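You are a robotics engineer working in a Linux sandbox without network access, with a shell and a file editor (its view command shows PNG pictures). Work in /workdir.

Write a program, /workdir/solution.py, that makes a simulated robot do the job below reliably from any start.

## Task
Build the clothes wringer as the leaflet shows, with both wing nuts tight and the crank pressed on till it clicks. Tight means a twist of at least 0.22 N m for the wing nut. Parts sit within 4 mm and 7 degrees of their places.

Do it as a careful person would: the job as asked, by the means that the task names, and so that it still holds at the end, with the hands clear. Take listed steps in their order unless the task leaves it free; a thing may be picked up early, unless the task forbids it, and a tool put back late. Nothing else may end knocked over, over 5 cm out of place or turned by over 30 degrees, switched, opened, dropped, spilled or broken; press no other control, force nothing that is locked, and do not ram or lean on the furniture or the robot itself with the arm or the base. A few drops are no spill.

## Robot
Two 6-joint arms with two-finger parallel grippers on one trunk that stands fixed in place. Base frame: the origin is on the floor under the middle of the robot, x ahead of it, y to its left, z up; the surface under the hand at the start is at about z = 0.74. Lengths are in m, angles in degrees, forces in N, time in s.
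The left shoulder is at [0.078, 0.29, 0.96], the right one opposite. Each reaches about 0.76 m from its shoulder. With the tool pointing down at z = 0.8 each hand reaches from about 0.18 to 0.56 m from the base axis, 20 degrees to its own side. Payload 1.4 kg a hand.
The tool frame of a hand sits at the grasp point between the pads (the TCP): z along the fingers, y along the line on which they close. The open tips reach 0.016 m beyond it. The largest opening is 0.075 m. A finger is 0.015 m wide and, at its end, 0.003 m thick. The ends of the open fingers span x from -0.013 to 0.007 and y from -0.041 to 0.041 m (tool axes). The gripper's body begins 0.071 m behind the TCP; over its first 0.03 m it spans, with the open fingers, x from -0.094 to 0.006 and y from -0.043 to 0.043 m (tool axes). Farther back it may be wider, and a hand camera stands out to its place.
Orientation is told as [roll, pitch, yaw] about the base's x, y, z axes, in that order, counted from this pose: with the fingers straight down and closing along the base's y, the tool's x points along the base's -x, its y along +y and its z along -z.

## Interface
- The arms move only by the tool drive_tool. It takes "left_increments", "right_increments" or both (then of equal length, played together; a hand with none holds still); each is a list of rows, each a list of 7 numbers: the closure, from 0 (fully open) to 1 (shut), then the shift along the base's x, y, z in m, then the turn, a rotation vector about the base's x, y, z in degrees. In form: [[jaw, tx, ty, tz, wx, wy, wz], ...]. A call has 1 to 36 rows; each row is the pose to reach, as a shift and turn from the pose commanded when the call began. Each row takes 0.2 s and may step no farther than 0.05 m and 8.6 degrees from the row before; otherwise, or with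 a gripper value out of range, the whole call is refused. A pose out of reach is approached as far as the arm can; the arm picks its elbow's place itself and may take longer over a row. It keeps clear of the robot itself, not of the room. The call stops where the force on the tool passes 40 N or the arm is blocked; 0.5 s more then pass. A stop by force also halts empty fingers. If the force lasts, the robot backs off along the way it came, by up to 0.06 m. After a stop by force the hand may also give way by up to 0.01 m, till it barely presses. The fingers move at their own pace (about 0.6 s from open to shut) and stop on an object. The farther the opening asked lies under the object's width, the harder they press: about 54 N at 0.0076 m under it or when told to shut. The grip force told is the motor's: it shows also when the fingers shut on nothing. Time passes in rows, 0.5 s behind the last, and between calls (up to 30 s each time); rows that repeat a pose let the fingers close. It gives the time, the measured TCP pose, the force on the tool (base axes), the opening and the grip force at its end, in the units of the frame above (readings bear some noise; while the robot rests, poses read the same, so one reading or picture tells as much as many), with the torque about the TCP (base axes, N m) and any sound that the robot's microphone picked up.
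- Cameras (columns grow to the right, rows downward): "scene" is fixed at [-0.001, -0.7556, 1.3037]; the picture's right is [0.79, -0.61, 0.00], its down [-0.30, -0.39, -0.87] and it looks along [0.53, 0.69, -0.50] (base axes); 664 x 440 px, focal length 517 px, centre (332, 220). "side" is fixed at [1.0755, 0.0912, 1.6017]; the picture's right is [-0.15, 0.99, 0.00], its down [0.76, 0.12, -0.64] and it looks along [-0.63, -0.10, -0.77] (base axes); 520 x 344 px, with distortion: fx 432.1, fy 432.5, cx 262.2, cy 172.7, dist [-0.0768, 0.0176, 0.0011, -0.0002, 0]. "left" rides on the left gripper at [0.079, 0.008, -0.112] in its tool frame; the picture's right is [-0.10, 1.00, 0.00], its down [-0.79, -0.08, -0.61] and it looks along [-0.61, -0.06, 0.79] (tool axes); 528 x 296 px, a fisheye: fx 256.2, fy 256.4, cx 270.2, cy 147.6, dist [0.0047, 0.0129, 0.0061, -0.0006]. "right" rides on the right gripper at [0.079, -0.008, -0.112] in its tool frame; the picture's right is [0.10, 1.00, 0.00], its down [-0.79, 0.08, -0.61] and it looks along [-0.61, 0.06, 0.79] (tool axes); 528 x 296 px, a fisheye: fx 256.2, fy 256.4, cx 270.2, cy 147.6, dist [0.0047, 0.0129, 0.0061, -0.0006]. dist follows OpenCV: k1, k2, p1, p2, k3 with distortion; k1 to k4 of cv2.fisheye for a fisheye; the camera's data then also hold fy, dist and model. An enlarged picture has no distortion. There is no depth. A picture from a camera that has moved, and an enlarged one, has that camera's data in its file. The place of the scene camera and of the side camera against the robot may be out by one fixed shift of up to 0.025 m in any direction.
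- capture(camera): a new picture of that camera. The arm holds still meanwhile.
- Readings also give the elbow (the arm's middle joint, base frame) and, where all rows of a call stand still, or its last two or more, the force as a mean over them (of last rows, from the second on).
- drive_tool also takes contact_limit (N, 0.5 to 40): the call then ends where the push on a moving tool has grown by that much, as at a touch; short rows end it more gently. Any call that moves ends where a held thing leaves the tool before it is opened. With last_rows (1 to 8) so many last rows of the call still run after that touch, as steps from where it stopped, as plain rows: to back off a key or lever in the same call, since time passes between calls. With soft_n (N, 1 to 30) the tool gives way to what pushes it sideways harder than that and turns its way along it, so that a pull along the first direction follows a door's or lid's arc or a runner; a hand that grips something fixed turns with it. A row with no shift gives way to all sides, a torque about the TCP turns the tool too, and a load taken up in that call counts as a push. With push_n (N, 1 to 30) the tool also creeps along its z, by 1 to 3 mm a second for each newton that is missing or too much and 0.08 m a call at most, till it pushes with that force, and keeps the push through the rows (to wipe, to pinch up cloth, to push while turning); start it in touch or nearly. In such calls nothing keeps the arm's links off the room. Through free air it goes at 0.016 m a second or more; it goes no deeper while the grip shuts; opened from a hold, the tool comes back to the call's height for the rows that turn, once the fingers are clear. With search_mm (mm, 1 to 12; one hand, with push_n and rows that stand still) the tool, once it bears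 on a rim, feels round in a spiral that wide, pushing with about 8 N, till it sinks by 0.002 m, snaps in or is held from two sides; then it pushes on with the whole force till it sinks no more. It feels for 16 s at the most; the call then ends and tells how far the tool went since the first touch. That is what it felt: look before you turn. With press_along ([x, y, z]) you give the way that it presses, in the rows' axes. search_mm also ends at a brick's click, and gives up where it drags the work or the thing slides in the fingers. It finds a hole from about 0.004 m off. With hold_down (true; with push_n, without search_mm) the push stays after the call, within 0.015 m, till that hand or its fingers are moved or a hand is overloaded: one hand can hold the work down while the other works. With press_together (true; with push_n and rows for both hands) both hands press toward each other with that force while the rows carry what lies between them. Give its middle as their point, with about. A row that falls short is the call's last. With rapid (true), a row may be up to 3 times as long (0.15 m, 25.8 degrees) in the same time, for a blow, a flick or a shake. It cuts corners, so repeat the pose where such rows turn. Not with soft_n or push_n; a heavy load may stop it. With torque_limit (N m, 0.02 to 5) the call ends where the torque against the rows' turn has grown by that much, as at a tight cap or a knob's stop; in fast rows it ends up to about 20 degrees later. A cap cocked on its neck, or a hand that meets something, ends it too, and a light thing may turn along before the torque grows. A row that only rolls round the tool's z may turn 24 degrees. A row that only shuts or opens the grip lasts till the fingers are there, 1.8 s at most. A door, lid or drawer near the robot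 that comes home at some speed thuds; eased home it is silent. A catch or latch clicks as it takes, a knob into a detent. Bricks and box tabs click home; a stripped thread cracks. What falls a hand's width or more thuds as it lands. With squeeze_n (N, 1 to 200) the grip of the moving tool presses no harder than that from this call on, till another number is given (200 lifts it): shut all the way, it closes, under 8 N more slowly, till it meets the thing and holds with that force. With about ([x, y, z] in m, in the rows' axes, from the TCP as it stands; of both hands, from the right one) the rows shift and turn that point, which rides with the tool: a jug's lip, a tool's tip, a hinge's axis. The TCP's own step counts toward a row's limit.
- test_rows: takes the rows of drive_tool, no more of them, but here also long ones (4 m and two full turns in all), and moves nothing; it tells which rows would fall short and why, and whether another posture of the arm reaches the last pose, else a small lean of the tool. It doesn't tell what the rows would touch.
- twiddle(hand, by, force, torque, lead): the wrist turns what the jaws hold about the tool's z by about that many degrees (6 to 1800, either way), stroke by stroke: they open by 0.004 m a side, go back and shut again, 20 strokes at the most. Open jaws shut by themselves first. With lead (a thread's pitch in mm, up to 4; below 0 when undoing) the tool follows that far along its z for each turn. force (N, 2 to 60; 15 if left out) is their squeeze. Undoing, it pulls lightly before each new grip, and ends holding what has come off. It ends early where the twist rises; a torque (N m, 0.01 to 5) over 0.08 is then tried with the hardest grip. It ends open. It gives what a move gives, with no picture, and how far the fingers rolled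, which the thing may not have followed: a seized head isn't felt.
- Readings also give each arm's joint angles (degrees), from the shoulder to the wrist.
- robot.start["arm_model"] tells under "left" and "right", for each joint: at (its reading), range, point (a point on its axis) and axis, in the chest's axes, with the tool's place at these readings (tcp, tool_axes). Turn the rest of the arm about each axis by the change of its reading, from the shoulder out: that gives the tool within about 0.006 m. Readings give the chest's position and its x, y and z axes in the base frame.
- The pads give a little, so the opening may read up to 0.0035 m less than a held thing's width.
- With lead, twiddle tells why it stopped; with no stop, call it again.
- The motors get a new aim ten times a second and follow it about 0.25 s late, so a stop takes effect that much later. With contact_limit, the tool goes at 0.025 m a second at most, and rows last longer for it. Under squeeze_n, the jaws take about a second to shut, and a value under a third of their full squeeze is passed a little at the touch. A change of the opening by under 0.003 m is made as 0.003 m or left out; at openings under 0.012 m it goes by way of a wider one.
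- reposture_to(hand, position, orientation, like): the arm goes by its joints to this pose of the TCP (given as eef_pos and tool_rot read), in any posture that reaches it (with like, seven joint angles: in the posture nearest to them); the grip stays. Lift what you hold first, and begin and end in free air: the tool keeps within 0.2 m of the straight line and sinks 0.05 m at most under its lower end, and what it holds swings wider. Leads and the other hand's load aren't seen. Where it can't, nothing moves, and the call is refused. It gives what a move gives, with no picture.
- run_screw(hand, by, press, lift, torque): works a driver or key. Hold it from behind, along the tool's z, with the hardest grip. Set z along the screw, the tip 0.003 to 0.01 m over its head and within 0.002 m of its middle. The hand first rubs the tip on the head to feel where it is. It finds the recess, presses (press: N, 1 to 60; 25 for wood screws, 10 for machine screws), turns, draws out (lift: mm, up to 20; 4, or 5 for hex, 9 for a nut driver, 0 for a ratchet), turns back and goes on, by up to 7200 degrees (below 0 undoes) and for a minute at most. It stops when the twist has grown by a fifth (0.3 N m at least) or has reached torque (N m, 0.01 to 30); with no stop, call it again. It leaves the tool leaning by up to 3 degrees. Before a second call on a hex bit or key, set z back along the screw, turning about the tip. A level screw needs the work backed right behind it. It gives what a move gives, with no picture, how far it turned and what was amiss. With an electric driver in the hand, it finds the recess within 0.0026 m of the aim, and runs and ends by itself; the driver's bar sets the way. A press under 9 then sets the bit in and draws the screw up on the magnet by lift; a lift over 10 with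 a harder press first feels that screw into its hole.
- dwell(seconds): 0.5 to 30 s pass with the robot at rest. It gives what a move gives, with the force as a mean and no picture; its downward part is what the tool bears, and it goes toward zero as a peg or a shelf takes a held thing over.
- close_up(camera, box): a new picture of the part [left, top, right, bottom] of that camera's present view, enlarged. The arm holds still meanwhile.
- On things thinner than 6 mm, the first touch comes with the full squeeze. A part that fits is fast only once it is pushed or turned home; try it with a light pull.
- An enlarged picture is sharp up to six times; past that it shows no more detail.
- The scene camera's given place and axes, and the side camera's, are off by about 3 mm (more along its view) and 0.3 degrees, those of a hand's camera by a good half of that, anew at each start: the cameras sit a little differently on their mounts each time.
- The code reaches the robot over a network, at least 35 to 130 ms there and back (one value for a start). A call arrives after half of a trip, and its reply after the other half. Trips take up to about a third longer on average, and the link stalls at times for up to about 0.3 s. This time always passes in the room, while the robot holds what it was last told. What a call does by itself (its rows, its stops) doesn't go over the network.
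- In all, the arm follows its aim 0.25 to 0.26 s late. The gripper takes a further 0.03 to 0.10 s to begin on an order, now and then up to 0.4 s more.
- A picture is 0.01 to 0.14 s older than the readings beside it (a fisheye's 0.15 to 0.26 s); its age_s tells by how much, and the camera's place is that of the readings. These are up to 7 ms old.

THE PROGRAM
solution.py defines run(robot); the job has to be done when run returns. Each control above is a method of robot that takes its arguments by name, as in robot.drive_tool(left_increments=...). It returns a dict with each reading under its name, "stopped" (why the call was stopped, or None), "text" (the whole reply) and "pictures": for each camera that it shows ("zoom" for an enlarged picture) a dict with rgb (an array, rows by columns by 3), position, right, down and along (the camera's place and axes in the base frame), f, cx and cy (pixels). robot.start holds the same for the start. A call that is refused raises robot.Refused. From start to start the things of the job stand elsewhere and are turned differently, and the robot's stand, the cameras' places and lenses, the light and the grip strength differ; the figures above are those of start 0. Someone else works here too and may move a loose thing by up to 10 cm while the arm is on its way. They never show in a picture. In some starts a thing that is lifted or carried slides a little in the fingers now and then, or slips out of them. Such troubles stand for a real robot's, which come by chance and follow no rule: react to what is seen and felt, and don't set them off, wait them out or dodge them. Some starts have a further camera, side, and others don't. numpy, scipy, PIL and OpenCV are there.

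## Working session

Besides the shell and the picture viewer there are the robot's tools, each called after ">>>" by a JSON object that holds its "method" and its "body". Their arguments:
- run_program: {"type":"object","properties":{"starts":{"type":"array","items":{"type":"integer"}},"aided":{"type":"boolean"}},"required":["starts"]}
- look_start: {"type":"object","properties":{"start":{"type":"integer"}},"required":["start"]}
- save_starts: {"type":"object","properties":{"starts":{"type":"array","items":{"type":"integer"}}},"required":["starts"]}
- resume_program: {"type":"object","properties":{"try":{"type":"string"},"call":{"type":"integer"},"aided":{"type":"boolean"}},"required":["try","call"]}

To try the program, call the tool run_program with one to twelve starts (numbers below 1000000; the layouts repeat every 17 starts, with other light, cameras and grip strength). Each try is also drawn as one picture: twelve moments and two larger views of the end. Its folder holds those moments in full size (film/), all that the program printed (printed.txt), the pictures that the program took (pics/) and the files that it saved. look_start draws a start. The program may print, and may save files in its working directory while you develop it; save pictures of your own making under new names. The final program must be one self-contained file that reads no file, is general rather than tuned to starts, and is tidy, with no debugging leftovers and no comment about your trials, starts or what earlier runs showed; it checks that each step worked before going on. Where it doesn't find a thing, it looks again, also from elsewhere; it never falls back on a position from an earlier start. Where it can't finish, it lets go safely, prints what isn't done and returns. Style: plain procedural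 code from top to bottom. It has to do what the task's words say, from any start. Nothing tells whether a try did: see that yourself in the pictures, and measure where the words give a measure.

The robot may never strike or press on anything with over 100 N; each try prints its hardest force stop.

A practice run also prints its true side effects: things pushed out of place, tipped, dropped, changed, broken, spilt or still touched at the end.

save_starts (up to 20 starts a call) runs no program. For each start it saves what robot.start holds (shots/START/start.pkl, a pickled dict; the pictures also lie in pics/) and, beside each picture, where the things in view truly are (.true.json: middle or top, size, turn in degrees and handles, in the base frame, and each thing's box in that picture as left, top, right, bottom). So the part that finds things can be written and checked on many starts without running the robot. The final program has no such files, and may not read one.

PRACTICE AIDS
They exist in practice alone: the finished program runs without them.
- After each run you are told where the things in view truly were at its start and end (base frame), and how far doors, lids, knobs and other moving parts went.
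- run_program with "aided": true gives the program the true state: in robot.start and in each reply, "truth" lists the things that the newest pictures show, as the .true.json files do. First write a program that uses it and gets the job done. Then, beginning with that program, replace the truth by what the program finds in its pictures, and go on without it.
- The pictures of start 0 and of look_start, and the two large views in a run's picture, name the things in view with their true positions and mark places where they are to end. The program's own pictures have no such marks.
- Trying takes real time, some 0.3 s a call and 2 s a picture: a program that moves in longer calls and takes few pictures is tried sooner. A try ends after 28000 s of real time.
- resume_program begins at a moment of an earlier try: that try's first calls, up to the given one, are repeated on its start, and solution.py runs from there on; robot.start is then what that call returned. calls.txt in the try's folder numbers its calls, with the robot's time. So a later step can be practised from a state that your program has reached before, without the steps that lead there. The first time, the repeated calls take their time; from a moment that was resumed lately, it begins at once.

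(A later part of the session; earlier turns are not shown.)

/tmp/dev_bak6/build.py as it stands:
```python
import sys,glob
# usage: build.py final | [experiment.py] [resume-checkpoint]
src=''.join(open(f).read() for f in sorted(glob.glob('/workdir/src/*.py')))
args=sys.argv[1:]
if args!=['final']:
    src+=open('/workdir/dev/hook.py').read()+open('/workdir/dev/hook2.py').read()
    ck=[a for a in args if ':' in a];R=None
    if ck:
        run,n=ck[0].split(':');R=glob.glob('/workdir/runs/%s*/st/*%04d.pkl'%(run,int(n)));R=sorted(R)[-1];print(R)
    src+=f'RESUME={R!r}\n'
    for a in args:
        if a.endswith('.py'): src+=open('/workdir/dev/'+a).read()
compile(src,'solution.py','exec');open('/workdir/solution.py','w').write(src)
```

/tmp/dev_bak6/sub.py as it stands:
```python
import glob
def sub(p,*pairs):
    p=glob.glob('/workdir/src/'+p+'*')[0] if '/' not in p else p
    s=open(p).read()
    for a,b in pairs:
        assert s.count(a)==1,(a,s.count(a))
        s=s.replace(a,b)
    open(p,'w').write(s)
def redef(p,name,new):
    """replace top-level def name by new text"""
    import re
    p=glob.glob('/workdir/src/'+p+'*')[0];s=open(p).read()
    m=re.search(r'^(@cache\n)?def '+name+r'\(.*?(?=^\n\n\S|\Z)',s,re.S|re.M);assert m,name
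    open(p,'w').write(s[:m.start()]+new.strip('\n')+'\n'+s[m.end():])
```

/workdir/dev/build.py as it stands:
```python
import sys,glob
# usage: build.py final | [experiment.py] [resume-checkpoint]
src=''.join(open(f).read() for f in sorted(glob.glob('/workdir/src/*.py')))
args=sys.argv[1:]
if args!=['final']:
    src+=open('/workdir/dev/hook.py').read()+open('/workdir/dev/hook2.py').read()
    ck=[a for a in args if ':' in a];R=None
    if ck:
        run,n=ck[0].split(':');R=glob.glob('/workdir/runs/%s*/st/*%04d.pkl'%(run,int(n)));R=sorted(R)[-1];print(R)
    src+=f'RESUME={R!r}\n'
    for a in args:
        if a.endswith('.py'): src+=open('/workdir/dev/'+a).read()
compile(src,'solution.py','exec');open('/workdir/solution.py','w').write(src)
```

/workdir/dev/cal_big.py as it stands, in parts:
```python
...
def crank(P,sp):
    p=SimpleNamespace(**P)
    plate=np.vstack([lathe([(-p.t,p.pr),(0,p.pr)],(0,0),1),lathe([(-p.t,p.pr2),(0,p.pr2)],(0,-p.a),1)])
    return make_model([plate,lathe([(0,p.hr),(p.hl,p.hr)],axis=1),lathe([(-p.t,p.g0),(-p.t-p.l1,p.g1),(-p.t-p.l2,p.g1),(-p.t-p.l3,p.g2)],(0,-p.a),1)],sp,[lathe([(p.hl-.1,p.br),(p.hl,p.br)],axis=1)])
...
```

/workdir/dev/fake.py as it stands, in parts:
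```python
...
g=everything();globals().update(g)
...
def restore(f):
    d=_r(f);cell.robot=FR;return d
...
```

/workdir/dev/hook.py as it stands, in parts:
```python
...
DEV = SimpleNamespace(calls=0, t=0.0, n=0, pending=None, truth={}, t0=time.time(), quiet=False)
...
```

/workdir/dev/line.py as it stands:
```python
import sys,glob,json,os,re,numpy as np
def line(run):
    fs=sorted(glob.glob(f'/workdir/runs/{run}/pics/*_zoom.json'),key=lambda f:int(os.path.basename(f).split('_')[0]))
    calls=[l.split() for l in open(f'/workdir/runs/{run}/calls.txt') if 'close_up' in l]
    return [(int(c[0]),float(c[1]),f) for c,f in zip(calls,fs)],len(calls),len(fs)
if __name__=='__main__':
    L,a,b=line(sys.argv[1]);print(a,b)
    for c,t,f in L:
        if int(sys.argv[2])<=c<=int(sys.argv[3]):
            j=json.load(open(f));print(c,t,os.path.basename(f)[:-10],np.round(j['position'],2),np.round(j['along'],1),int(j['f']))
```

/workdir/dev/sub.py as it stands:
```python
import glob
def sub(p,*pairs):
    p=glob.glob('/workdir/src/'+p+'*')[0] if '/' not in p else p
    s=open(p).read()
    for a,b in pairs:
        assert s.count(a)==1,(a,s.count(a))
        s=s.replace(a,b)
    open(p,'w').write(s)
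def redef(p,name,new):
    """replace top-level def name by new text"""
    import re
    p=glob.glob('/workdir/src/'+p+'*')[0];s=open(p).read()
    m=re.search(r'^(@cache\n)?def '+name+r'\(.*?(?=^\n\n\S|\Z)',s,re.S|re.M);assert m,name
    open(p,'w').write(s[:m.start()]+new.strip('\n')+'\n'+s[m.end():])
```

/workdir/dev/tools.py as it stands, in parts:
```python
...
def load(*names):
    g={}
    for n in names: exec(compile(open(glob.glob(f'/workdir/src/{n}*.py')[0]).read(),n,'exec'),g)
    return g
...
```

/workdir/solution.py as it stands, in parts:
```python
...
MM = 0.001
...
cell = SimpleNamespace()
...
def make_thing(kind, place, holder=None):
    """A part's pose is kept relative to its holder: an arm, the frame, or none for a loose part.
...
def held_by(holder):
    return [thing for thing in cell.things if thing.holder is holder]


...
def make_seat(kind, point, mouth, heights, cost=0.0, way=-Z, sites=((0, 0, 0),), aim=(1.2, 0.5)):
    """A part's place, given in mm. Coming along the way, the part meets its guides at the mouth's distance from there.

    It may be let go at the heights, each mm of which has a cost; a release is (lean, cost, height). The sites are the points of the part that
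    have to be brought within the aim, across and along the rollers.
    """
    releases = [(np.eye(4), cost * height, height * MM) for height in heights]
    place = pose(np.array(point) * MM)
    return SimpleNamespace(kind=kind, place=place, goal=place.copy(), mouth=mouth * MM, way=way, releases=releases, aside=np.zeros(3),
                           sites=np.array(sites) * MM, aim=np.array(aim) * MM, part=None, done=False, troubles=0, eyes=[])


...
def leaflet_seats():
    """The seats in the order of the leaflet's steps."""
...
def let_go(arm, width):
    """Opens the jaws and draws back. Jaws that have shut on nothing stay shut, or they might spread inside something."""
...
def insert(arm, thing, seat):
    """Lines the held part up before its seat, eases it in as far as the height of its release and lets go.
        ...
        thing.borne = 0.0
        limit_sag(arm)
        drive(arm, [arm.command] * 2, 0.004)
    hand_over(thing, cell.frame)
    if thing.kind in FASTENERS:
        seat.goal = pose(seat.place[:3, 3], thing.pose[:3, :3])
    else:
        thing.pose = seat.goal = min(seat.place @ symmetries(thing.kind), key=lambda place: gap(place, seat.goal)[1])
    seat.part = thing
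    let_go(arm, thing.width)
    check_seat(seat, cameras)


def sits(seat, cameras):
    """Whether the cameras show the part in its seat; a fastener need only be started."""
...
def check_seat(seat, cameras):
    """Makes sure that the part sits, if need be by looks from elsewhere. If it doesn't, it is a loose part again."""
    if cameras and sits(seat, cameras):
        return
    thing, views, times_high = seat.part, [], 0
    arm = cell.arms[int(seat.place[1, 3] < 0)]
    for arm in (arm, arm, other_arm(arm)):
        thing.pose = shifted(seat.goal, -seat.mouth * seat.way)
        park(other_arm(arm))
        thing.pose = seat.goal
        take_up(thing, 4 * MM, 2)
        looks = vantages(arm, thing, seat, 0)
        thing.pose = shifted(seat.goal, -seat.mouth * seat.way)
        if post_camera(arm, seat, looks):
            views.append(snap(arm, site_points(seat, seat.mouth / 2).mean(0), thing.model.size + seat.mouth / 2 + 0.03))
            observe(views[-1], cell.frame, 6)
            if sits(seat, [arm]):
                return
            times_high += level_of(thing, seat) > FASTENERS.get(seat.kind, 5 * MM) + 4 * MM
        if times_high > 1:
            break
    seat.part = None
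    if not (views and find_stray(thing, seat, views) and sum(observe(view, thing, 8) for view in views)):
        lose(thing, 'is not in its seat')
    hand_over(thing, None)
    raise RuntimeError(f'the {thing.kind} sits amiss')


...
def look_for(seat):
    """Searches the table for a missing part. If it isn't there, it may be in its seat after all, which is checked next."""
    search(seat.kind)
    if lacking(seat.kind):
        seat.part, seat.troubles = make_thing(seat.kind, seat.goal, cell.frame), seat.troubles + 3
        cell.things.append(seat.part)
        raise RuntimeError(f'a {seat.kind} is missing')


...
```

```bash
cd /workdir; python3 - <<'E'
import sys;sys.path.insert(0,'dev')
from sub import *
sub('80',("aim=np.array(aim) * MM, part=None, done=False, troubles=0, eyes=[])",
          "aim=np.array(aim) * MM, part=None, supposed=False, done=False,\n                           troubles=0, eyes=[])"))
sub('90',("    seat.part = thing\n    let_go(arm, thing.width)","    seat.part, seat.supposed = thing, False\n    let_go(arm, thing.width)"),
 ('''If it doesn't, it is a loose part again."""
    if cameras and sits(seat, cameras):
        return
    thing, views, times_high = seat.part, [], 0
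''','''If it doesn't, it is a loose part again.

    A part that is only supposed to be there has to show in two looks, for the frame's edges can pass for it in one.
    """
    if cameras and sits(seat, cameras):
        return
    thing, views, times_seen, times_high = seat.part, [], 0, 0
'''),
 ('''            if sits(seat, [arm]):
                return
''','''            times_seen += sits(seat, [arm])
            if times_seen >= (2 if seat.supposed else 1):
                return
'''))
sub('95',('''        seat.part, seat.troubles = make_thing(seat.kind, seat.goal, cell.frame), seat.troubles + 3
''','''        seat.part, seat.supposed = make_thing(seat.kind, seat.goal, cell.frame), True
        seat.troubles += 3
'''))
E
diff -r dev/src_062 src; python3 dev/build.py final; python3 -m pyflakes solution.py 2>&1 | head
cat > /tmp/logic.py <<'E'
import sys;sys.path.insert(0,'/workdir/dev')
import fake
from fake import *
import itertools
for supposed,answers in ((True,[False,False,True]),(True,[True,False,np.True_]),(True,[np.True_,np.True_]),(False,[False,False,np.True_]),(False,[False]*3)):
    restore('/workdir/ck/7.pkl');cell.seats=leaflet_seats()
    for seat in cell.seats[:15]:
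        th=[t for t in held_by(None) if t.kind==seat.kind][0];th.holder,th.pose,seat.part=cell.frame,seat.place,th
    seat.supposed=supposed;left=list(answers)
    def f_sits(seat,c): seat.part.pose=seat.goal;return left.pop(0)
    g['sits']=f_sits;g['find_stray']=lambda *a:False
    try: g['check_seat'](seat,[]);r='accepted'
    except RuntimeError as e: r=str(e)
    print('RESULT',supposed,answers,'->',r,'unused',left)
E
OMP_NUM_THREADS=1 python3 /tmp/logic.py 2>&1 | grep -E "RESULT|Error|Trace|line"
```

```text
diff -r dev/src_062/80_seats.py src/80_seats.py
14c14,15
<                            sites=np.array(sites) * MM, aim=np.array(aim) * MM, part=None, done=False, troubles=0, eyes=[])
---
>                            sites=np.array(sites) * MM, aim=np.array(aim) * MM, part=None, supposed=False, done=False,
>                            troubles=0, eyes=[])
diff -r dev/src_062/90_fitting.py src/90_fitting.py
218c218
<     seat.part = thing
---
>     seat.part, seat.supposed = thing, False
265c265,268
<     """Makes sure that the part sits, if need be by looks from elsewhere. If it doesn't, it is a loose part again."""
---
>     """Makes sure that the part sits, if need be by looks from elsewhere. If it doesn't, it is a loose part again.
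> 
>     A part that is only supposed to be there has to show in two looks, for the frame's edges can pass for it in one.
>     """
268c271
<     thing, views, times_high = seat.part, [], 0
---
>     thing, views, times_seen, times_high = seat.part, [], 0, 0
280c283,284
<             if sits(seat, [arm]):
---
>             times_seen += sits(seat, [arm])
>             if times_seen >= (2 if seat.supposed else 1):
diff -r dev/src_062/95_job.py src/95_job.py
17c17,18
<         seat.part, seat.troubles = make_thing(seat.kind, seat.goal, cell.frame), seat.troubles + 3
---
>         seat.part, seat.supposed = make_thing(seat.kind, seat.goal, cell.frame), True
>         seat.troubles += 3
python3.13: No module named pyflakes
RESULT True [False, False, True] -> the feed board is not in its seat unused []
RESULT True [True, False, np.True_] -> accepted unused []
RESULT True [np.True_, np.True_] -> accepted unused []
RESULT False [False, False, np.True_] -> accepted unused []
RESULT False [False, False, False] -> the feed board is not in its seat unused []
```

```bash
cd /workdir; python3 - <<'E'
import sys;sys.path.insert(0,'dev')
from sub import *
sub('90',("has to show in two looks, for the frame's edges can pass for it in one.","has to show in two looks, since a single one may mislead."))
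E
python3 dev/build.py final; mkdir -p dev/src_063; cp src/*.py dev/src_063/; python3 -c "import solution; print('ok')"; rm -rf __pycache__; grep -c "DEV HOOK" solution.py; du -sh runs/* | sort -h | tail -8; du -sh .
```

```text
ok
0
180M	runs/062_start146
180M	runs/062_start151
182M	runs/062_start150
186M	runs/062_start152
199M	runs/062_start143
217M	runs/062_start138
266M	runs/058_start121
583M	runs/057_start125
4.7G	.
```

```bash
cd /workdir; for s in 138 140 141 144 146 147 148 149 150 151 152; do rm -rf runs/062_start$s/pics; done; rm -rf runs/057_start125/st runs/057_start125/ov runs/057_start125/pics runs/058_start121/pics; du -sh .
```

```text
2.0G	.
```

>>> {"method": "run_program", "body": {"starts": [143,153,154,155,156,157,158,159,160,161,162,163]}}

```text
start 143: the program ran to its end; ended at 2150 s after 1145 calls; force stops 0; side effects: none; picture: runs/063_start143/film.png
truly, at the start (base frame, m): wringer frame middle [0.605, -0.04, 0.843], turned -90.0 degrees; drip pan middle [0.605, -0.277, 0.759], turned 0.0 degrees; bottom bearing middle [0.45, 0.005, 0.758], turned -64.0 degrees; tall bearing middle [0.473, 0.106, 0.77], turned -90.0 degrees; pinned bearing middle [0.477, -0.074, 0.764], turned -79.0 degrees; coil spring middle [0.472, 0.054, 0.763], turned 129.0 degrees; feed board middle [0.545, 0.335, 0.761], turned 0.0 degrees; bottom bearing middle [0.363, -0.11, 0.75], turned -6.0 degrees; tall bearing middle [0.473, -0.186, 0.77], turned -90.0 degrees; pinned bearing middle [0.462, -0.133, 0.764], turned 119.0 degrees; coil spring middle [0.425, -0.081, 0.763], turned -154.0 degrees; feed board middle [0.545, -0.468, 0.761], turned 0.0 degrees; grey roller middle [0.543, 0.176, 0.77], turned -90.0 degrees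; cream roller middle [0.545, 0.256, 0.77], turned -90.0 degrees; red bridge middle [0.545, -0.385, 0.762], turned 0.0 degrees; wing nut middle [0.416, 0.105, 0.756], turned 51.0 degrees
truly, at the end (base frame, m): wringer frame middle [0.605, -0.04, 0.843], turned -90.0 degrees; drip pan middle [0.604, -0.041, 0.764], turned 89.0 degrees; bottom bearing middle [0.605, 0.086, 0.82], turned -90.0 degrees; tall bearing middle [0.604, 0.086, 0.853], turned -90.0 degrees; pinned bearing middle [0.605, 0.085, 0.891], turned -90.0 degrees; coil spring middle [0.605, 0.086, 0.909], turned 173.0 degrees; feed board middle [0.661, -0.041, 0.843], turned -90.0 degrees; bottom bearing middle [0.605, -0.165, 0.82], turned -90.0 degrees; tall bearing middle [0.605, -0.164, 0.853], turned -90.0 degrees; pinned bearing middle [0.605, -0.165, 0.891], turned 90.0 degrees; coil spring middle [0.605, -0.165, 0.909], turned -157.0 degrees; feed board middle [0.549, -0.039, 0.843], turned 90.0 degrees; grey roller middle [0.604, -0.051, 0.83], turned 0.0 degrees; cream roller middle [0.604, -0.038, 0.875], turned -180.0 degrees; red bridge middle [0.604, -0.039, 0.931], turned 90.0 degrees; wing nut middle [0.625, -0.165, 0.947], turned 122.0 degrees
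feed board: the right arm was stopped: stopped in row 5 (right hand): the held thing left the tool; the commanded pose is now the measured one
feed board: the feed board has slipped out of the fingers
The wringer is built.

start 153: the program ran to its end; ended at 2018 s after 1071 calls; force stops 0; side effects: none; picture: runs/063_start153/film.png
truly, at the start (base frame, m): wringer frame middle [0.555, 0.01, 0.843], turned -90.0 degrees; drip pan middle [0.555, -0.227, 0.759], turned 0.0 degrees; bottom bearing middle [0.428, 0.01, 0.758], turned 2.0 degrees; tall bearing middle [0.423, 0.156, 0.77], turned -90.0 degrees; pinned bearing middle [0.423, 0.098, 0.764], turned -90.0 degrees; coil spring middle [0.357, 0.084, 0.763], turned -55.0 degrees; feed board middle [0.495, 0.385, 0.761], turned 0.0 degrees; bottom bearing middle [0.334, 0.04, 0.758], turned -77.0 degrees; tall bearing middle [0.401, -0.138, 0.77], turned -56.0 degrees; pinned bearing middle [0.423, -0.078, 0.764], turned -90.0 degrees; coil spring middle [0.321, -0.039, 0.755], turned 87.0 degrees; feed board middle [0.495, -0.418, 0.761], turned 0.0 degrees; grey roller middle [0.493, 0.226, 0.77], turned -90.0 degrees; cream roller middle [0.495, 0.306, 0.77], turned -90.0 degrees; red bridge middle [0.537, -0.35, 0.762], turned -1.0 degrees; wing nut middle [0.36, 0.151, 0.756], turned -177.0 degrees
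truly, at the end (base frame, m): wringer frame middle [0.555, 0.01, 0.843], turned -90.0 degrees; drip pan middle [0.555, 0.009, 0.764], turned 90.0 degrees; bottom bearing middle [0.555, 0.136, 0.82], turned 90.0 degrees; tall bearing middle [0.555, 0.136, 0.853], turned -90.0 degrees; pinned bearing middle [0.555, 0.136, 0.891], turned -90.0 degrees; coil spring middle [0.556, 0.136, 0.909], turned 24.0 degrees; feed board middle [0.612, 0.009, 0.843], turned -90.0 degrees; bottom bearing middle [0.555, -0.115, 0.82], turned -90.0 degrees; tall bearing middle [0.555, -0.115, 0.853], turned -90.0 degrees; pinned bearing middle [0.554, -0.115, 0.891], turned -90.0 degrees; coil spring middle [0.554, -0.115, 0.909], turned -3.0 degrees; feed board middle [0.499, 0.011, 0.843], turned 90.0 degrees; grey roller middle [0.555, -0.001, 0.83], turned 0.0 degrees; cream roller middle [0.555, 0.011, 0.875], turned -180.0 degrees; red bridge middle [0.554, 0.009, 0.931], turned 90.0 degrees; wing nut middle [0.576, -0.115, 0.947], turned -148.0 degrees
The wringer is built.

start 154: the program ran to its end; ended at 2103 s after 1136 calls; force stops 0; side effects: none; picture: runs/063_start154/film.png
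truly, at the start (base frame, m): wringer frame middle [0.555, -0.04, 0.843], turned -90.0 degrees; drip pan middle [0.557, -0.278, 0.759], turned 0.0 degrees; bottom bearing middle [0.393, 0.053, 0.758], turned 102.0 degrees; tall bearing middle [0.423, 0.106, 0.77], turned -90.0 degrees; pinned bearing middle [0.314, -0.076, 0.76], turned 96.0 degrees; coil spring middle [0.307, -0.026, 0.748], turned -90.0 degrees; feed board middle [0.495, 0.335, 0.761], turned 0.0 degrees; bottom bearing middle [0.444, -0.073, 0.758], turned -48.0 degrees; tall bearing middle [0.446, -0.184, 0.77], turned -27.0 degrees; pinned bearing middle [0.423, -0.128, 0.764], turned -90.0 degrees; coil spring middle [0.378, -0.003, 0.763], turned 145.0 degrees; feed board middle [0.497, -0.469, 0.761], turned 0.0 degrees; grey roller middle [0.493, 0.176, 0.77], turned -90.0 degrees; cream roller middle [0.495, 0.256, 0.77], turned -90.0 degrees; red bridge middle [0.497, -0.386, 0.762], turned 0.0 degrees; wing nut middle [0.323, 0.066, 0.748], turned 46.0 degrees
truly, at the end (base frame, m): wringer frame middle [0.555, -0.04, 0.843], turned -90.0 degrees; drip pan middle [0.554, -0.039, 0.764], turned 91.0 degrees; bottom bearing middle [0.554, 0.086, 0.82], turned 90.0 degrees; tall bearing middle [0.554, 0.086, 0.853], turned -90.0 degrees; pinned bearing middle [0.555, -0.165, 0.891], turned 90.0 degrees; coil spring middle [0.554, -0.164, 0.909], turned -67.0 degrees; feed board middle [0.499, -0.04, 0.843], turned -90.0 degrees; bottom bearing middle [0.555, -0.165, 0.82], turned -90.0 degrees; tall bearing middle [0.555, -0.165, 0.853], turned -90.0 degrees; pinned bearing middle [0.555, 0.085, 0.891], turned -90.0 degrees; coil spring middle [0.555, 0.085, 0.909], turned -168.0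 degrees; feed board middle [0.611, -0.039, 0.843], turned 90.0 degrees; grey roller middle [0.554, -0.051, 0.83], turned 0.0 degrees; cream roller middle [0.555, -0.038, 0.875], turned -180.0 degrees; red bridge middle [0.555, -0.039, 0.931], turned 90.0 degrees; wing nut middle [0.576, -0.165, 0.947], turned 29.0 degrees
pinned bearing: the pinned bearing is not where it was
wing nut: the wing nut is not tight
The wringer is built.

start 155: the program ran to its end; ended at 2669 s after 1336 calls; force stops 0; side effects: none; picture: runs/063_start155/film.png
truly, at the start (base frame, m): wringer frame middle [0.605, 0.06, 0.843], turned -90.0 degrees; drip pan middle [0.605, -0.177, 0.759], turned 0.0 degrees; bottom bearing middle [0.486, 0.042, 0.758], turned 123.0 degrees; tall bearing middle [0.492, 0.174, 0.77], turned 5.0 degrees; pinned bearing middle [0.383, -0.029, 0.764], turned 163.0 degrees; coil spring middle [0.385, 0.031, 0.763], turned 145.0 degrees; feed board middle [0.545, 0.435, 0.761], turned 0.0 degrees; bottom bearing middle [0.367, 0.08, 0.755], turned -157.0 degrees; tall bearing middle [0.473, -0.086, 0.77], turned -90.0 degrees; pinned bearing middle [0.473, -0.028, 0.764], turned -90.0 degrees; coil spring middle [0.427, 0.026, 0.763], turned 105.0 degrees; feed board middle [0.545, -0.368, 0.761], turned 0.0 degrees; grey roller middle [0.543, 0.276, 0.77], turned -90.0 degrees; cream roller middle [0.545, 0.356, 0.77], turned -90.0 degrees; red bridge middle [0.545, -0.285, 0.762], turned 0.0 degrees; wing nut middle [0.421, 0.163, 0.756], turned 138.0 degrees
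truly, at the end (base frame, m): wringer frame middle [0.605, 0.06, 0.843], turned -90.0 degrees; drip pan middle [0.605, 0.061, 0.764], turned 90.0 degrees; bottom bearing middle [0.605, -0.065, 0.82], turned 90.0 degrees; tall bearing middle [0.605, -0.064, 0.853], turned -90.0 degrees; pinned bearing middle [0.605, 0.185, 0.891], turned -90.0 degrees; coil spring middle [0.606, 0.186, 0.909], turned 157.0 degrees; feed board middle [0.66, 0.061, 0.843], turned -90.0 degrees; bottom bearing middle [0.604, 0.186, 0.82], turned -90.0 degrees; tall bearing middle [0.604, 0.186, 0.853], turned -90.0 degrees; pinned bearing middle [0.604, -0.065, 0.891], turned -90.0 degrees; coil spring middle [0.604, -0.064, 0.909], turned 60.0 degrees; feed board middle [0.55, 0.06, 0.843], turned 90.0 degrees; grey roller middle [0.604, 0.049, 0.83], turned 0.0 degrees; cream roller middle [0.605, 0.06, 0.875], turned -180.0 degrees; red bridge middle [0.604, 0.061, 0.931], turned 90.0 degrees; wing nut middle [0.584, 0.185, 0.947], turned -170.0 degrees
drip pan: something holds the drip pan back
wing nut: the wing nut was missed by the fingers, which shut to 0 mm
wing nut: the wing nut is not where it was
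feed board: the feed board has shifted in the fingers
The wringer is built.

start 156: the program ran to its end; ended at 2444 s after 1322 calls; force stops 0; side effects: none; picture: runs/063_start156/film.png
truly, at the start (base frame, m): wringer frame middle [0.555, 0.01, 0.843], turned -90.0 degrees; drip pan middle [0.555, -0.233, 0.759], turned -1.0 degrees; bottom bearing middle [0.366, -0.072, 0.758], turned 174.0 degrees; tall bearing middle [0.423, 0.156, 0.77], turned -90.0 degrees; pinned bearing middle [0.423, 0.098, 0.764], turned -90.0 degrees; coil spring middle [0.374, 0.013, 0.763], turned -165.0 degrees; feed board middle [0.495, 0.385, 0.761], turned 0.0 degrees; bottom bearing middle [0.423, -0.02, 0.758], turned -90.0 degrees; tall bearing middle [0.423, -0.136, 0.77], turned -90.0 degrees; pinned bearing middle [0.423, -0.078, 0.764], turned -90.0 degrees; coil spring middle [0.352, 0.081, 0.763], turned 43.0 degrees; feed board middle [0.491, -0.423, 0.761], turned -1.0 degrees; grey roller middle [0.493, 0.226, 0.77], turned -90.0 degrees; cream roller middle [0.495, 0.306, 0.77], turned -90.0 degrees; red bridge middle [0.493, -0.34, 0.762], turned -1.0 degrees; wing nut middle [0.333, 0.139, 0.756], turned 125.0 degrees
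truly, at the end (base frame, m): wringer frame middle [0.555, 0.01, 0.843], turned -90.0 degrees; drip pan middle [0.554, 0.01, 0.764], turned 91.0 degrees; bottom bearing middle [0.554, -0.114, 0.82], turned 90.0 degrees; tall bearing middle [0.555, -0.114, 0.853], turned -90.0 degrees; pinned bearing middle [0.555, 0.136, 0.891], turned -90.0 degrees; coil spring middle [0.554, -0.115, 0.909], turned 158.0 degrees; feed board middle [0.612, 0.009, 0.843], turned -90.0 degrees; bottom bearing middle [0.554, 0.136, 0.82], turned -90.0 degrees; tall bearing middle [0.554, 0.136, 0.853], turned -90.0 degrees; pinned bearing middle [0.555, -0.114, 0.891], turned -90.0 degrees; coil spring middle [0.556, 0.136, 0.909], turned 129.0 degrees; feed board middle [0.498, 0.011, 0.843], turned 90.0 degrees; grey roller middle [0.554, -0.001, 0.83], turned 0.0 degrees; cream roller middle [0.554, 0.012, 0.875], turned -180.0 degrees; red bridge middle [0.554, 0.011, 0.931], turned 90.0 degrees; wing nut middle [0.534, 0.135, 0.947], turned -174.0 degrees
cream roller: the left arm was stopped: stopped in row 5 (left hand): the held thing left the tool; the commanded pose is now the measured one
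cream roller: the cream roller has slipped out of the fingers
wing nut: the wing nut is not where it was
crank: the crank sits amiss
The wringer is built.

start 157: the program ran to its end; ended at 2135 s after 1082 calls; force stops 0; side effects: none; picture: runs/063_start157/film.png
truly, at the start (base frame, m): wringer frame middle [0.555, -0.09, 0.843], turned -90.0 degrees; drip pan middle [0.555, -0.327, 0.759], turned 0.0 degrees; bottom bearing middle [0.323, -0.128, 0.756], turned -107.0 degrees; tall bearing middle [0.423, 0.056, 0.77], turned -90.0 degrees; pinned bearing middle [0.423, -0.002, 0.764], turned -90.0 degrees; coil spring middle [0.444, -0.052, 0.763], turned -12.0 degrees; feed board middle [0.495, 0.285, 0.761], turned 0.0 degrees; bottom bearing middle [0.371, -0.05, 0.758], turned 75.0 degrees; tall bearing middle [0.423, -0.236, 0.77], turned -90.0 degrees; pinned bearing middle [0.423, -0.178, 0.764], turned -90.0 degrees; coil spring middle [0.315, -0.054, 0.755], turned 22.0 degrees; feed board middle [0.495, -0.518, 0.761], turned 0.0 degrees; grey roller middle [0.493, 0.126, 0.77], turned -90.0 degrees; cream roller middle [0.495, 0.206, 0.77], turned -90.0 degrees; red bridge middle [0.495, -0.435, 0.762], turned 0.0 degrees; wing nut middle [0.354, 0.02, 0.758], turned -90.0 degrees
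truly, at the end (base frame, m): wringer frame middle [0.555, -0.09, 0.843], turned -90.0 degrees; drip pan middle [0.555, -0.089, 0.764], turned 90.0 degrees; bottom bearing middle [0.555, -0.215, 0.82], turned -90.0 degrees; tall bearing middle [0.555, 0.036, 0.853], turned -90.0 degrees; pinned bearing middle [0.555, 0.036, 0.891], turned -90.0 degrees; coil spring middle [0.556, -0.214, 0.909], turned -40.0 degrees; feed board middle [0.498, -0.091, 0.843], turned -90.0 degrees; bottom bearing middle [0.555, 0.036, 0.82], turned 90.0 degrees; tall bearing middle [0.555, -0.215, 0.853], turned -90.0 degrees; pinned bearing middle [0.555, -0.214, 0.891], turned -90.0 degrees; coil spring middle [0.556, 0.036, 0.909], turned 112.0 degrees; feed board middle [0.612, -0.089, 0.843], turned 90.0 degrees; grey roller middle [0.555, -0.101, 0.83], turned 0.0 degrees; cream roller middle [0.554, -0.089, 0.875], turned 180.0 degrees; red bridge middle [0.555, -0.089, 0.931], turned 90.0 degrees; wing nut middle [0.534, 0.035, 0.947], turned -3.0 degrees
wing nut: the right arm was stopped: stopped in row 5 (right hand): the held thing left the tool; the commanded pose is now the measured one
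wing nut: the wing nut has slipped out of the fingers
The wringer is built.

start 158: the program ran to its end; ended at 2486 s after 1370 calls; force stops 0; side effects: none; picture: runs/063_start158/film.png
truly, at the start (base frame, m): wringer frame middle [0.455, 0.01, 0.843], turned -90.0 degrees; drip pan middle [0.455, -0.227, 0.759], turned 0.0 degrees; bottom bearing middle [0.343, 0.033, 0.758], turned 13.0 degrees; tall bearing middle [0.323, 0.156, 0.77], turned -90.0 degrees; pinned bearing middle [0.3, 0.093, 0.764], turned -69.0 degrees; coil spring middle [0.291, -0.036, 0.763], turned 52.0 degrees; feed board middle [0.395, 0.385, 0.761], turned 0.0 degrees; bottom bearing middle [0.215, 0.046, 0.754], turned 21.0 degrees; tall bearing middle [0.347, -0.111, 0.77], turned -178.0 degrees; pinned bearing middle [0.227, -0.042, 0.761], turned 108.0 degrees; coil spring middle [0.301, 0.012, 0.763], turned -155.0 degrees; feed board middle [0.395, -0.418, 0.761], turned 0.0 degrees; grey roller middle [0.393, 0.226, 0.77], turned -90.0 degrees; cream roller middle [0.395, 0.306, 0.77], turned -90.0 degrees; red bridge middle [0.395, -0.335, 0.762], turned 0.0 degrees; wing nut middle [0.251, 0.147, 0.755], turned 172.0 degrees
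truly, at the end (base frame, m): wringer frame middle [0.455, 0.01, 0.843], turned -90.0 degrees; drip pan middle [0.454, 0.009, 0.764], turned 90.0 degrees; bottom bearing middle [0.454, 0.136, 0.82], turned 90.0 degrees; tall bearing middle [0.455, -0.114, 0.853], turned -91.0 degrees; pinned bearing middle [0.454, 0.136, 0.891], turned -90.0 degrees; coil spring middle [0.455, -0.115, 0.909], turned -21.0 degrees; feed board middle [0.511, 0.009, 0.843], turned -90.0 degrees; bottom bearing middle [0.455, -0.114, 0.82], turned 90.0 degrees; tall bearing middle [0.454, 0.136, 0.853], turned -90.0 degrees; pinned bearing middle [0.455, -0.115, 0.891], turned -90.0 degrees; coil spring middle [0.454, 0.135, 0.909], turned -94.0 degrees; feed board middle [0.399, 0.009, 0.843], turned 90.0 degrees; grey roller middle [0.454, -0.001, 0.83], turned 0.0 degrees; cream roller middle [0.454, 0.013, 0.875], turned -180.0 degrees; red bridge middle [0.455, 0.01, 0.931], turned 90.0 degrees; wing nut middle [0.476, -0.115, 0.947], turned 178.0 degrees
bottom bearing: the bottom bearing is not where it was
spring: the spring does not go in
spring: the spring does not go in
wing nut: the wing nut does not go in
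The wringer is built.

start 159: the program ran to its end; ended at 2202 s after 1220 calls; force stops 0; side effects: none; picture: runs/063_start159/film.png
truly, at the start (base frame, m): wringer frame middle [0.505, -0.09, 0.843], turned -90.0 degrees; drip pan middle [0.505, -0.327, 0.759], turned 0.0 degrees; bottom bearing middle [0.359, -0.071, 0.758], turned -71.0 degrees; tall bearing middle [0.373, 0.056, 0.77], turned -90.0 degrees; pinned bearing middle [0.348, -0.005, 0.764], turned 3.0 degrees; coil spring middle [0.261, -0.085, 0.755], turned -125.0 degrees; feed board middle [0.445, 0.285, 0.761], turned 0.0 degrees; bottom bearing middle [0.313, -0.152, 0.758], turned 106.0 degrees; tall bearing middle [0.373, -0.236, 0.77], turned -90.0 degrees; pinned bearing middle [0.373, -0.178, 0.764], turned -90.0 degrees; coil spring middle [0.417, -0.041, 0.755], turned 35.0 degrees; feed board middle [0.445, -0.518, 0.761], turned 0.0 degrees; grey roller middle [0.443, 0.126, 0.77], turned -90.0 degrees; cream roller middle [0.445, 0.206, 0.77], turned -90.0 degrees; red bridge middle [0.445, -0.435, 0.762], turned 0.0 degrees; wing nut middle [0.28, 0.05, 0.756], turned -123.0 degrees
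truly, at the end (base frame, m): wringer frame middle [0.504, -0.09, 0.843], turned -90.0 degrees; drip pan middle [0.506, -0.091, 0.764], turned -90.0 degrees; bottom bearing middle [0.505, 0.035, 0.82], turned -90.0 degrees; tall bearing middle [0.505, 0.035, 0.853], turned -90.0 degrees; pinned bearing middle [0.505, 0.035, 0.891], turned 90.0 degrees; coil spring middle [0.505, 0.035, 0.909], turned 24.0 degrees; feed board middle [0.447, -0.09, 0.843], turned -90.0 degrees; bottom bearing middle [0.503, -0.215, 0.82], turned 90.0 degrees; tall bearing middle [0.504, -0.215, 0.853], turned -90.0 degrees; pinned bearing middle [0.504, -0.216, 0.891], turned -90.0 degrees; coil spring middle [0.505, -0.216, 0.909], turned -90.0 degrees; feed board middle [0.561, -0.09, 0.843], turned 90.0 degrees; grey roller middle [0.505, -0.101, 0.83], turned 0.0 degrees; cream roller middle [0.505, -0.09, 0.875], turned 180.0 degrees; red bridge middle [0.504, -0.09, 0.931], turned 90.0 degrees; wing nut middle [0.524, -0.215, 0.947], turned -161.0 degrees
spring: the spring is not where it was
feed board: the right arm was stopped: a pose was out of reach
feed board: the right arm was stopped: a pose was out of reach
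feed board: the right arm was stopped: a pose was out of reach
The wringer is built.

start 160: the program ran to its end; ended at 4440 s after 2360 calls; force stops 0; side effects: none; picture: runs/063_start160/film.png
truly, at the start (base frame, m): wringer frame middle [0.605, -0.04, 0.843], turned -90.0 degrees; drip pan middle [0.605, -0.277, 0.759], turned 0.0 degrees; bottom bearing middle [0.45, 0.005, 0.758], turned -64.0 degrees; tall bearing middle [0.473, 0.106, 0.77], turned -90.0 degrees; pinned bearing middle [0.477, -0.074, 0.764], turned -79.0 degrees; coil spring middle [0.472, 0.054, 0.763], turned 129.0 degrees; feed board middle [0.545, 0.335, 0.761], turned 0.0 degrees; bottom bearing middle [0.363, -0.11, 0.75], turned -6.0 degrees; tall bearing middle [0.473, -0.186, 0.77], turned -90.0 degrees; pinned bearing middle [0.462, -0.133, 0.764], turned 119.0 degrees; coil spring middle [0.425, -0.081, 0.763], turned -154.0 degrees; feed board middle [0.545, -0.468, 0.761], turned 0.0 degrees; grey roller middle [0.543, 0.176, 0.77], turned -90.0 degrees; cream roller middle [0.545, 0.256, 0.77], turned -90.0 degrees; red bridge middle [0.545, -0.385, 0.762], turned 0.0 degrees; wing nut middle [0.416, 0.105, 0.756], turned 51.0 degrees
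truly, at the end (base frame, m): wringer frame middle [0.601, -0.039, 0.843], turned -88.0 degrees; drip pan middle [0.603, -0.041, 0.767], turned 91.0 degrees; bottom bearing middle [0.598, 0.087, 0.82], turned -88.0 degrees; tall bearing middle [0.598, 0.087, 0.853], turned -88.0 degrees; pinned bearing middle [0.598, 0.087, 0.891], turned -88.0 degrees; coil spring middle [0.599, 0.087, 0.909], turned 174.0 degrees; feed board middle [0.545, -0.039, 0.843], turned -88.0 degrees; bottom bearing middle [0.605, -0.163, 0.82], turned -89.0 degrees; tall bearing middle [0.605, -0.163, 0.853], turned -88.0 degrees; pinned bearing middle [0.605, -0.163, 0.891], turned 91.0 degrees; coil spring middle [0.606, -0.162, 0.909], turned -156.0 degrees; feed board middle [0.657, -0.038, 0.843], turned 91.0 degrees; grey roller middle [0.603, -0.05, 0.83], turned 2.0 degrees; cream roller middle [0.601, -0.038, 0.875], turned -178.0 degrees; red bridge middle [0.602, -0.038, 0.931], turned 92.0 degrees; wing nut middle [0.625, -0.163, 0.947], turned 35.0 degrees
cream roller: something holds the cream roller back
bridge: the bridge does not go in
bridge: the bridge does not go in
wing nut: the left arm fell short of its goal
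wing nut: the wing nut was missed by the fingers, which shut to 14 mm
wing nut: the wing nut was missed by the fingers, which shut to 14 mm
wing nut: the wing nut was missed by the fingers, which shut to 14 mm
wing nut: the wing nut is not where it was
feed board: the feed board does not go in
crank: the crank sits amiss
crank: the crank does not go in
The wringer is built.

start 161: the program ran to its end; ended at 2250 s after 1196 calls; force stops 0; side effects: none; picture: runs/063_start161/film.png
truly, at the start (base frame, m): wringer frame middle [0.555, 0.11, 0.843], turned -90.0 degrees; drip pan middle [0.558, -0.135, 0.759], turned -1.0 degrees; bottom bearing middle [0.423, 0.14, 0.758], turned -90.0 degrees; tall bearing middle [0.39, 0.249, 0.77], turned 96.0 degrees; pinned bearing middle [0.423, 0.198, 0.764], turned -90.0 degrees; coil spring middle [0.338, 0.054, 0.763], turned -120.0 degrees; feed board middle [0.495, 0.485, 0.761], turned 0.0 degrees; bottom bearing middle [0.423, 0.08, 0.758], turned -90.0 degrees; tall bearing middle [0.423, -0.036, 0.77], turned -90.0 degrees; pinned bearing middle [0.316, 0.155, 0.761], turned 111.0 degrees; coil spring middle [0.301, 0.092, 0.748], turned -87.0 degrees; feed board middle [0.493, -0.324, 0.761], turned -1.0 degrees; grey roller middle [0.493, 0.326, 0.77], turned -90.0 degrees; cream roller middle [0.495, 0.406, 0.77], turned -90.0 degrees; red bridge middle [0.495, -0.241, 0.762], turned -1.0 degrees; wing nut middle [0.323, 0.221, 0.748], turned 174.0 degrees
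truly, at the end (base frame, m): wringer frame middle [0.555, 0.11, 0.843], turned -90.0 degrees; drip pan middle [0.554, 0.11, 0.764], turned 90.0 degrees; bottom bearing middle [0.555, -0.015, 0.82], turned -90.0 degrees; tall bearing middle [0.555, -0.015, 0.853], turned 90.0 degrees; pinned bearing middle [0.555, 0.235, 0.891], turned -90.0 degrees; coil spring middle [0.556, 0.235, 0.909], turned -26.0 degrees; feed board middle [0.612, 0.109, 0.843], turned -90.0 degrees; bottom bearing middle [0.555, 0.236, 0.82], turned -90.0 degrees; tall bearing middle [0.554, 0.236, 0.853], turned -90.0 degrees; pinned bearing middle [0.555, -0.016, 0.891], turned -90.0 degrees; coil spring middle [0.555, -0.015, 0.909], turned -69.0 degrees; feed board middle [0.499, 0.11, 0.843], turned 90.0 degrees; grey roller middle [0.555, 0.099, 0.83], turned 0.0 degrees; cream roller middle [0.555, 0.111, 0.875], turned -180.0 degrees; red bridge middle [0.555, 0.111, 0.931], turned -90.0 degrees; wing nut middle [0.575, -0.015, 0.947], turned 42.0 degrees
tall bearing: the tall bearing is not where it was
crank: the crank did not click
The wringer is built.

start 162: the program ran to its end; ended at 2271 s after 1158 calls; force stops 0; side effects: none; picture: runs/063_start162/film.png
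truly, at the start (base frame, m): wringer frame middle [0.455, -0.04, 0.843], turned -90.0 degrees; drip pan middle [0.455, -0.277, 0.759], turned 0.0 degrees; bottom bearing middle [0.231, -0.035, 0.758], turned -66.0 degrees; tall bearing middle [0.323, 0.106, 0.77], turned -90.0 degrees; pinned bearing middle [0.323, 0.048, 0.764], turned -90.0 degrees; coil spring middle [0.205, 0.015, 0.748], turned -90.0 degrees; feed board middle [0.395, 0.335, 0.761], turned 0.0 degrees; bottom bearing middle [0.358, -0.071, 0.755], turned 0.0 degrees; tall bearing middle [0.323, -0.186, 0.77], turned -90.0 degrees; pinned bearing middle [0.351, -0.128, 0.761], turned 97.0 degrees; coil spring middle [0.245, -0.114, 0.763], turned -72.0 degrees; feed board middle [0.395, -0.468, 0.761], turned 0.0 degrees; grey roller middle [0.393, 0.176, 0.77], turned -90.0 degrees; cream roller middle [0.395, 0.256, 0.77], turned -90.0 degrees; red bridge middle [0.368, -0.377, 0.762], turned 3.0 degrees; wing nut middle [0.255, 0.108, 0.756], turned -54.0 degrees
truly, at the end (base frame, m): wringer frame middle [0.455, -0.04, 0.843], turned -90.0 degrees; drip pan middle [0.454, -0.041, 0.764], turned 90.0 degrees; bottom bearing middle [0.455, 0.086, 0.82], turned 90.0 degrees; tall bearing middle [0.455, 0.086, 0.853], turned -90.0 degrees; pinned bearing middle [0.455, -0.164, 0.891], turned -90.0 degrees; coil spring middle [0.455, -0.165, 0.909], turned -68.0 degrees; feed board middle [0.398, -0.04, 0.843], turned -90.0 degrees; bottom bearing middle [0.455, -0.164, 0.82], turned -90.0 degrees; tall bearing middle [0.455, -0.165, 0.853], turned -90.0 degrees; pinned bearing middle [0.454, 0.086, 0.891], turned 90.0 degrees; coil spring middle [0.454, 0.085, 0.909], turned 21.0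 degrees; feed board middle [0.511, -0.039, 0.843], turned 90.0 degrees; grey roller middle [0.455, -0.051, 0.83], turned 0.0 degrees; cream roller middle [0.455, -0.039, 0.875], turned -180.0 degrees; red bridge middle [0.454, -0.04, 0.931], turned 90.0 degrees; wing nut middle [0.434, 0.085, 0.947], turned 175.0 degrees
tall bearing: the tall bearing is not where it was
wing nut: the wing nut is not where it was
The wringer is built.

start 163: the program ran to its end; ended at 2051 s after 1148 calls; force stops 0; side effects: none; picture: runs/063_start163/film.png
truly, at the start (base frame, m): wringer frame middle [0.505, 0.06, 0.843], turned -90.0 degrees; drip pan middle [0.505, -0.177, 0.759], turned 0.0 degrees; bottom bearing middle [0.38, 0.09, 0.758], turned -92.0 degrees; tall bearing middle [0.359, 0.203, 0.77], turned 135.0 degrees; pinned bearing middle [0.314, 0.025, 0.764], turned -118.0 degrees; coil spring middle [0.29, -0.023, 0.763], turned -60.0 degrees; feed board middle [0.445, 0.435, 0.761], turned 0.0 degrees; bottom bearing middle [0.283, 0.124, 0.757], turned -80.0 degrees; tall bearing middle [0.374, -0.086, 0.77], turned -92.0 degrees; pinned bearing middle [0.376, -0.028, 0.764], turned -92.0 degrees; coil spring middle [0.403, 0.007, 0.763], turned -94.0 degrees; feed board middle [0.445, -0.368, 0.761], turned 0.0 degrees; grey roller middle [0.443, 0.276, 0.77], turned -90.0 degrees; cream roller middle [0.445, 0.356, 0.77], turned -90.0 degrees; red bridge middle [0.445, -0.285, 0.762], turned 0.0 degrees; wing nut middle [0.314, 0.172, 0.758], turned -92.0 degrees
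truly, at the end (base frame, m): wringer frame middle [0.505, 0.06, 0.843], turned -90.0 degrees; drip pan middle [0.505, 0.059, 0.764], turned 90.0 degrees; bottom bearing middle [0.505, 0.186, 0.82], turned -90.0 degrees; tall bearing middle [0.505, -0.064, 0.853], turned 90.0 degrees; pinned bearing middle [0.505, -0.065, 0.891], turned -90.0 degrees; coil spring middle [0.505, 0.186, 0.909], turned 0.0 degrees; feed board middle [0.561, 0.059, 0.843], turned -90.0 degrees; bottom bearing middle [0.505, -0.065, 0.82], turned 90.0 degrees; tall bearing middle [0.505, 0.186, 0.853], turned -90.0 degrees; pinned bearing middle [0.505, 0.185, 0.891], turned -91.0 degrees; coil spring middle [0.506, -0.065, 0.909], turned -93.0 degrees; feed board middle [0.449, 0.061, 0.843], turned 90.0 degrees; grey roller middle [0.505, 0.049, 0.83], turned 0.0 degrees; cream roller middle [0.505, 0.06, 0.875], turned -180.0 degrees; red bridge middle [0.505, 0.06, 0.931], turned 90.0 degrees; wing nut middle [0.484, 0.185, 0.947], turned 11.0 degrees
feed board: the left arm was stopped: a pose was out of reach
feed board: the left arm was stopped: a pose was out of reach
The wringer is built.
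```

```bash
cd /workdir; ls runs/063_start160/film; python3 - <<'E'
import cv2,numpy as np,glob,os
starts=[143]+list(range(153,164))
ims=[]
for s in starts:
    fs=sorted(glob.glob(f'/workdir/runs/063_start{s}/film/*'))
    im=cv2.imread(f'/workdir/runs/063_start{s}/film.png')
    print(s,im.shape,[os.path.basename(f) for f in fs[-3:]])
E
for s in 143 153 154 155 156 157 158 159 160 161 162 163; do tail -1 runs/063_start$s/calls.txt; done; head -3 runs/063_start160/calls.txt
```

```text
00_0s.png
01_106s.png
02_199s.png
03_396s.png
04_770s.png
05_1189s.png
06_1475s.png
07_2015s.png
08_2762s.png
09_3589s.png
10_3979s.png
11_4440s.png
143 (1000, 1280, 3) ['09_1454s.png', '10_1810s.png', '11_2150s.png']
153 (1000, 1280, 3) ['09_1412s.png', '10_1744s.png', '11_2018s.png']
154 (1000, 1280, 3) ['09_1451s.png', '10_1798s.png', '11_2103s.png']
155 (1000, 1280, 3) ['09_1770s.png', '10_2175s.png', '11_2669s.png']
156 (1000, 1280, 3) ['09_1614s.png', '10_1989s.png', '11_2444s.png']
157 (1000, 1280, 3) ['09_1494s.png', '10_1748s.png', '11_2135s.png']
158 (1000, 1280, 3) ['09_1680s.png', '10_2069s.png', '11_2486s.png']
159 (1000, 1280, 3) ['09_1537s.png', '10_1798s.png', '11_2202s.png']
160 (1000, 1280, 3) ['09_3589s.png', '10_3979s.png', '11_4440s.png']
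161 (1000, 1280, 3) ['09_1559s.png', '10_1923s.png', '11_2250s.png']
162 (1000, 1280, 3) ['09_1594s.png', '10_1863s.png', '11_2271s.png']
163 (1000, 1280, 3) ['09_1456s.png', '10_1714s.png', '11_2051s.png']
1145 2149.5 s drive_tool
1071 2017.5 s drive_tool
1136 2103.4 s drive_tool
1336 2668.6 s drive_tool
1322 2443.8 s drive_tool
1082 2134.8 s drive_tool
1370 2485.7 s drive_tool
1220 2201.6 s drive_tool
2360 4440.3 s drive_tool
1196 2250.1 s drive_tool
1158 2270.5 s drive_tool
1148 2051.2 s drive_tool
1 0.1 s close_up
2 2.8 s drive_tool
3 4.6 s drive_tool
```

View /workdir/runs/063_start160/film.png

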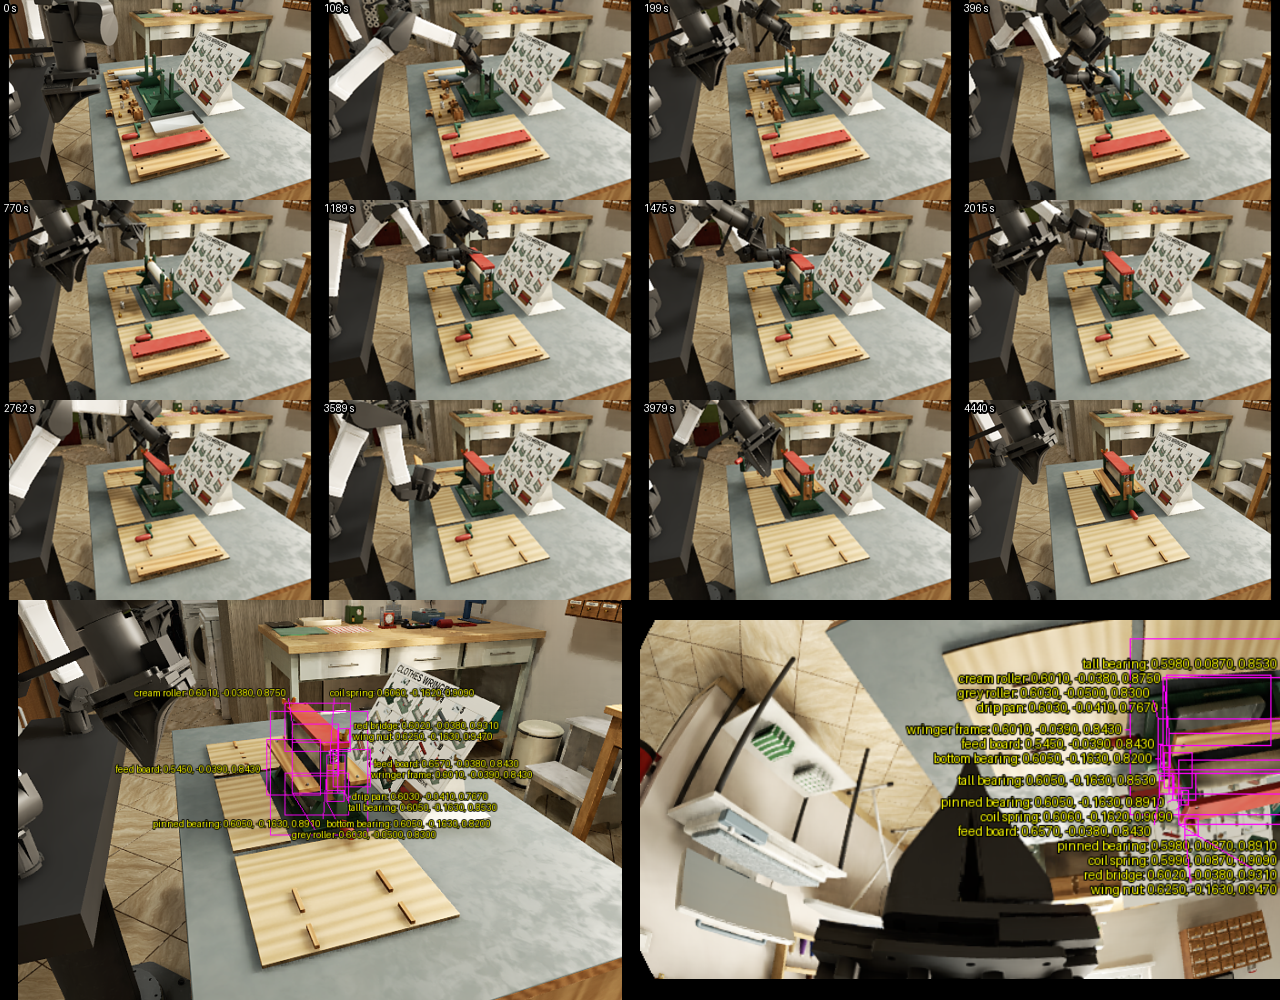

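```bash
cd /workdir; python3 - <<'E'
import cv2,numpy as np,glob,os,sys,json
sys.path.insert(0,'dev')
from line import line
starts=[143]+list(range(153,164))
def tag(im,t):
    im=cv2.resize(im,(400,400),interpolation=cv2.INTER_AREA);cv2.putText(im,t,(3,18),0,.6,(0,255,255),2);return im
def grid(ims,n): return np.vstack([np.hstack(ims[i:i+n]) for i in range(0,len(ims),n)])
A=[];B=[]
for s in starts:
    L,a,b=line(f'063_start{s}')
    A.append(tag(cv2.imread(L[-1][2][:-5]+'.png'),f'{s} call {L[-1][0]}'))
    # the last wide view from high up that shows the whole bridge
    wide=[(c,f) for c,t,f in L if (lambda j: j['f']<450 and j['position'][2]>1.06 and abs(j['along'][2])>0.3)(json.load(open(f)))]
    c,f=wide[-1];B.append(tag(cv2.imread(f[:-5]+'.png'),f'{s} call {c}'))
cv2.imwrite('v/crank.png',grid(A,4));cv2.imwrite('v/nuts.png',grid(B,4))
E
```

```text
(no output)
```

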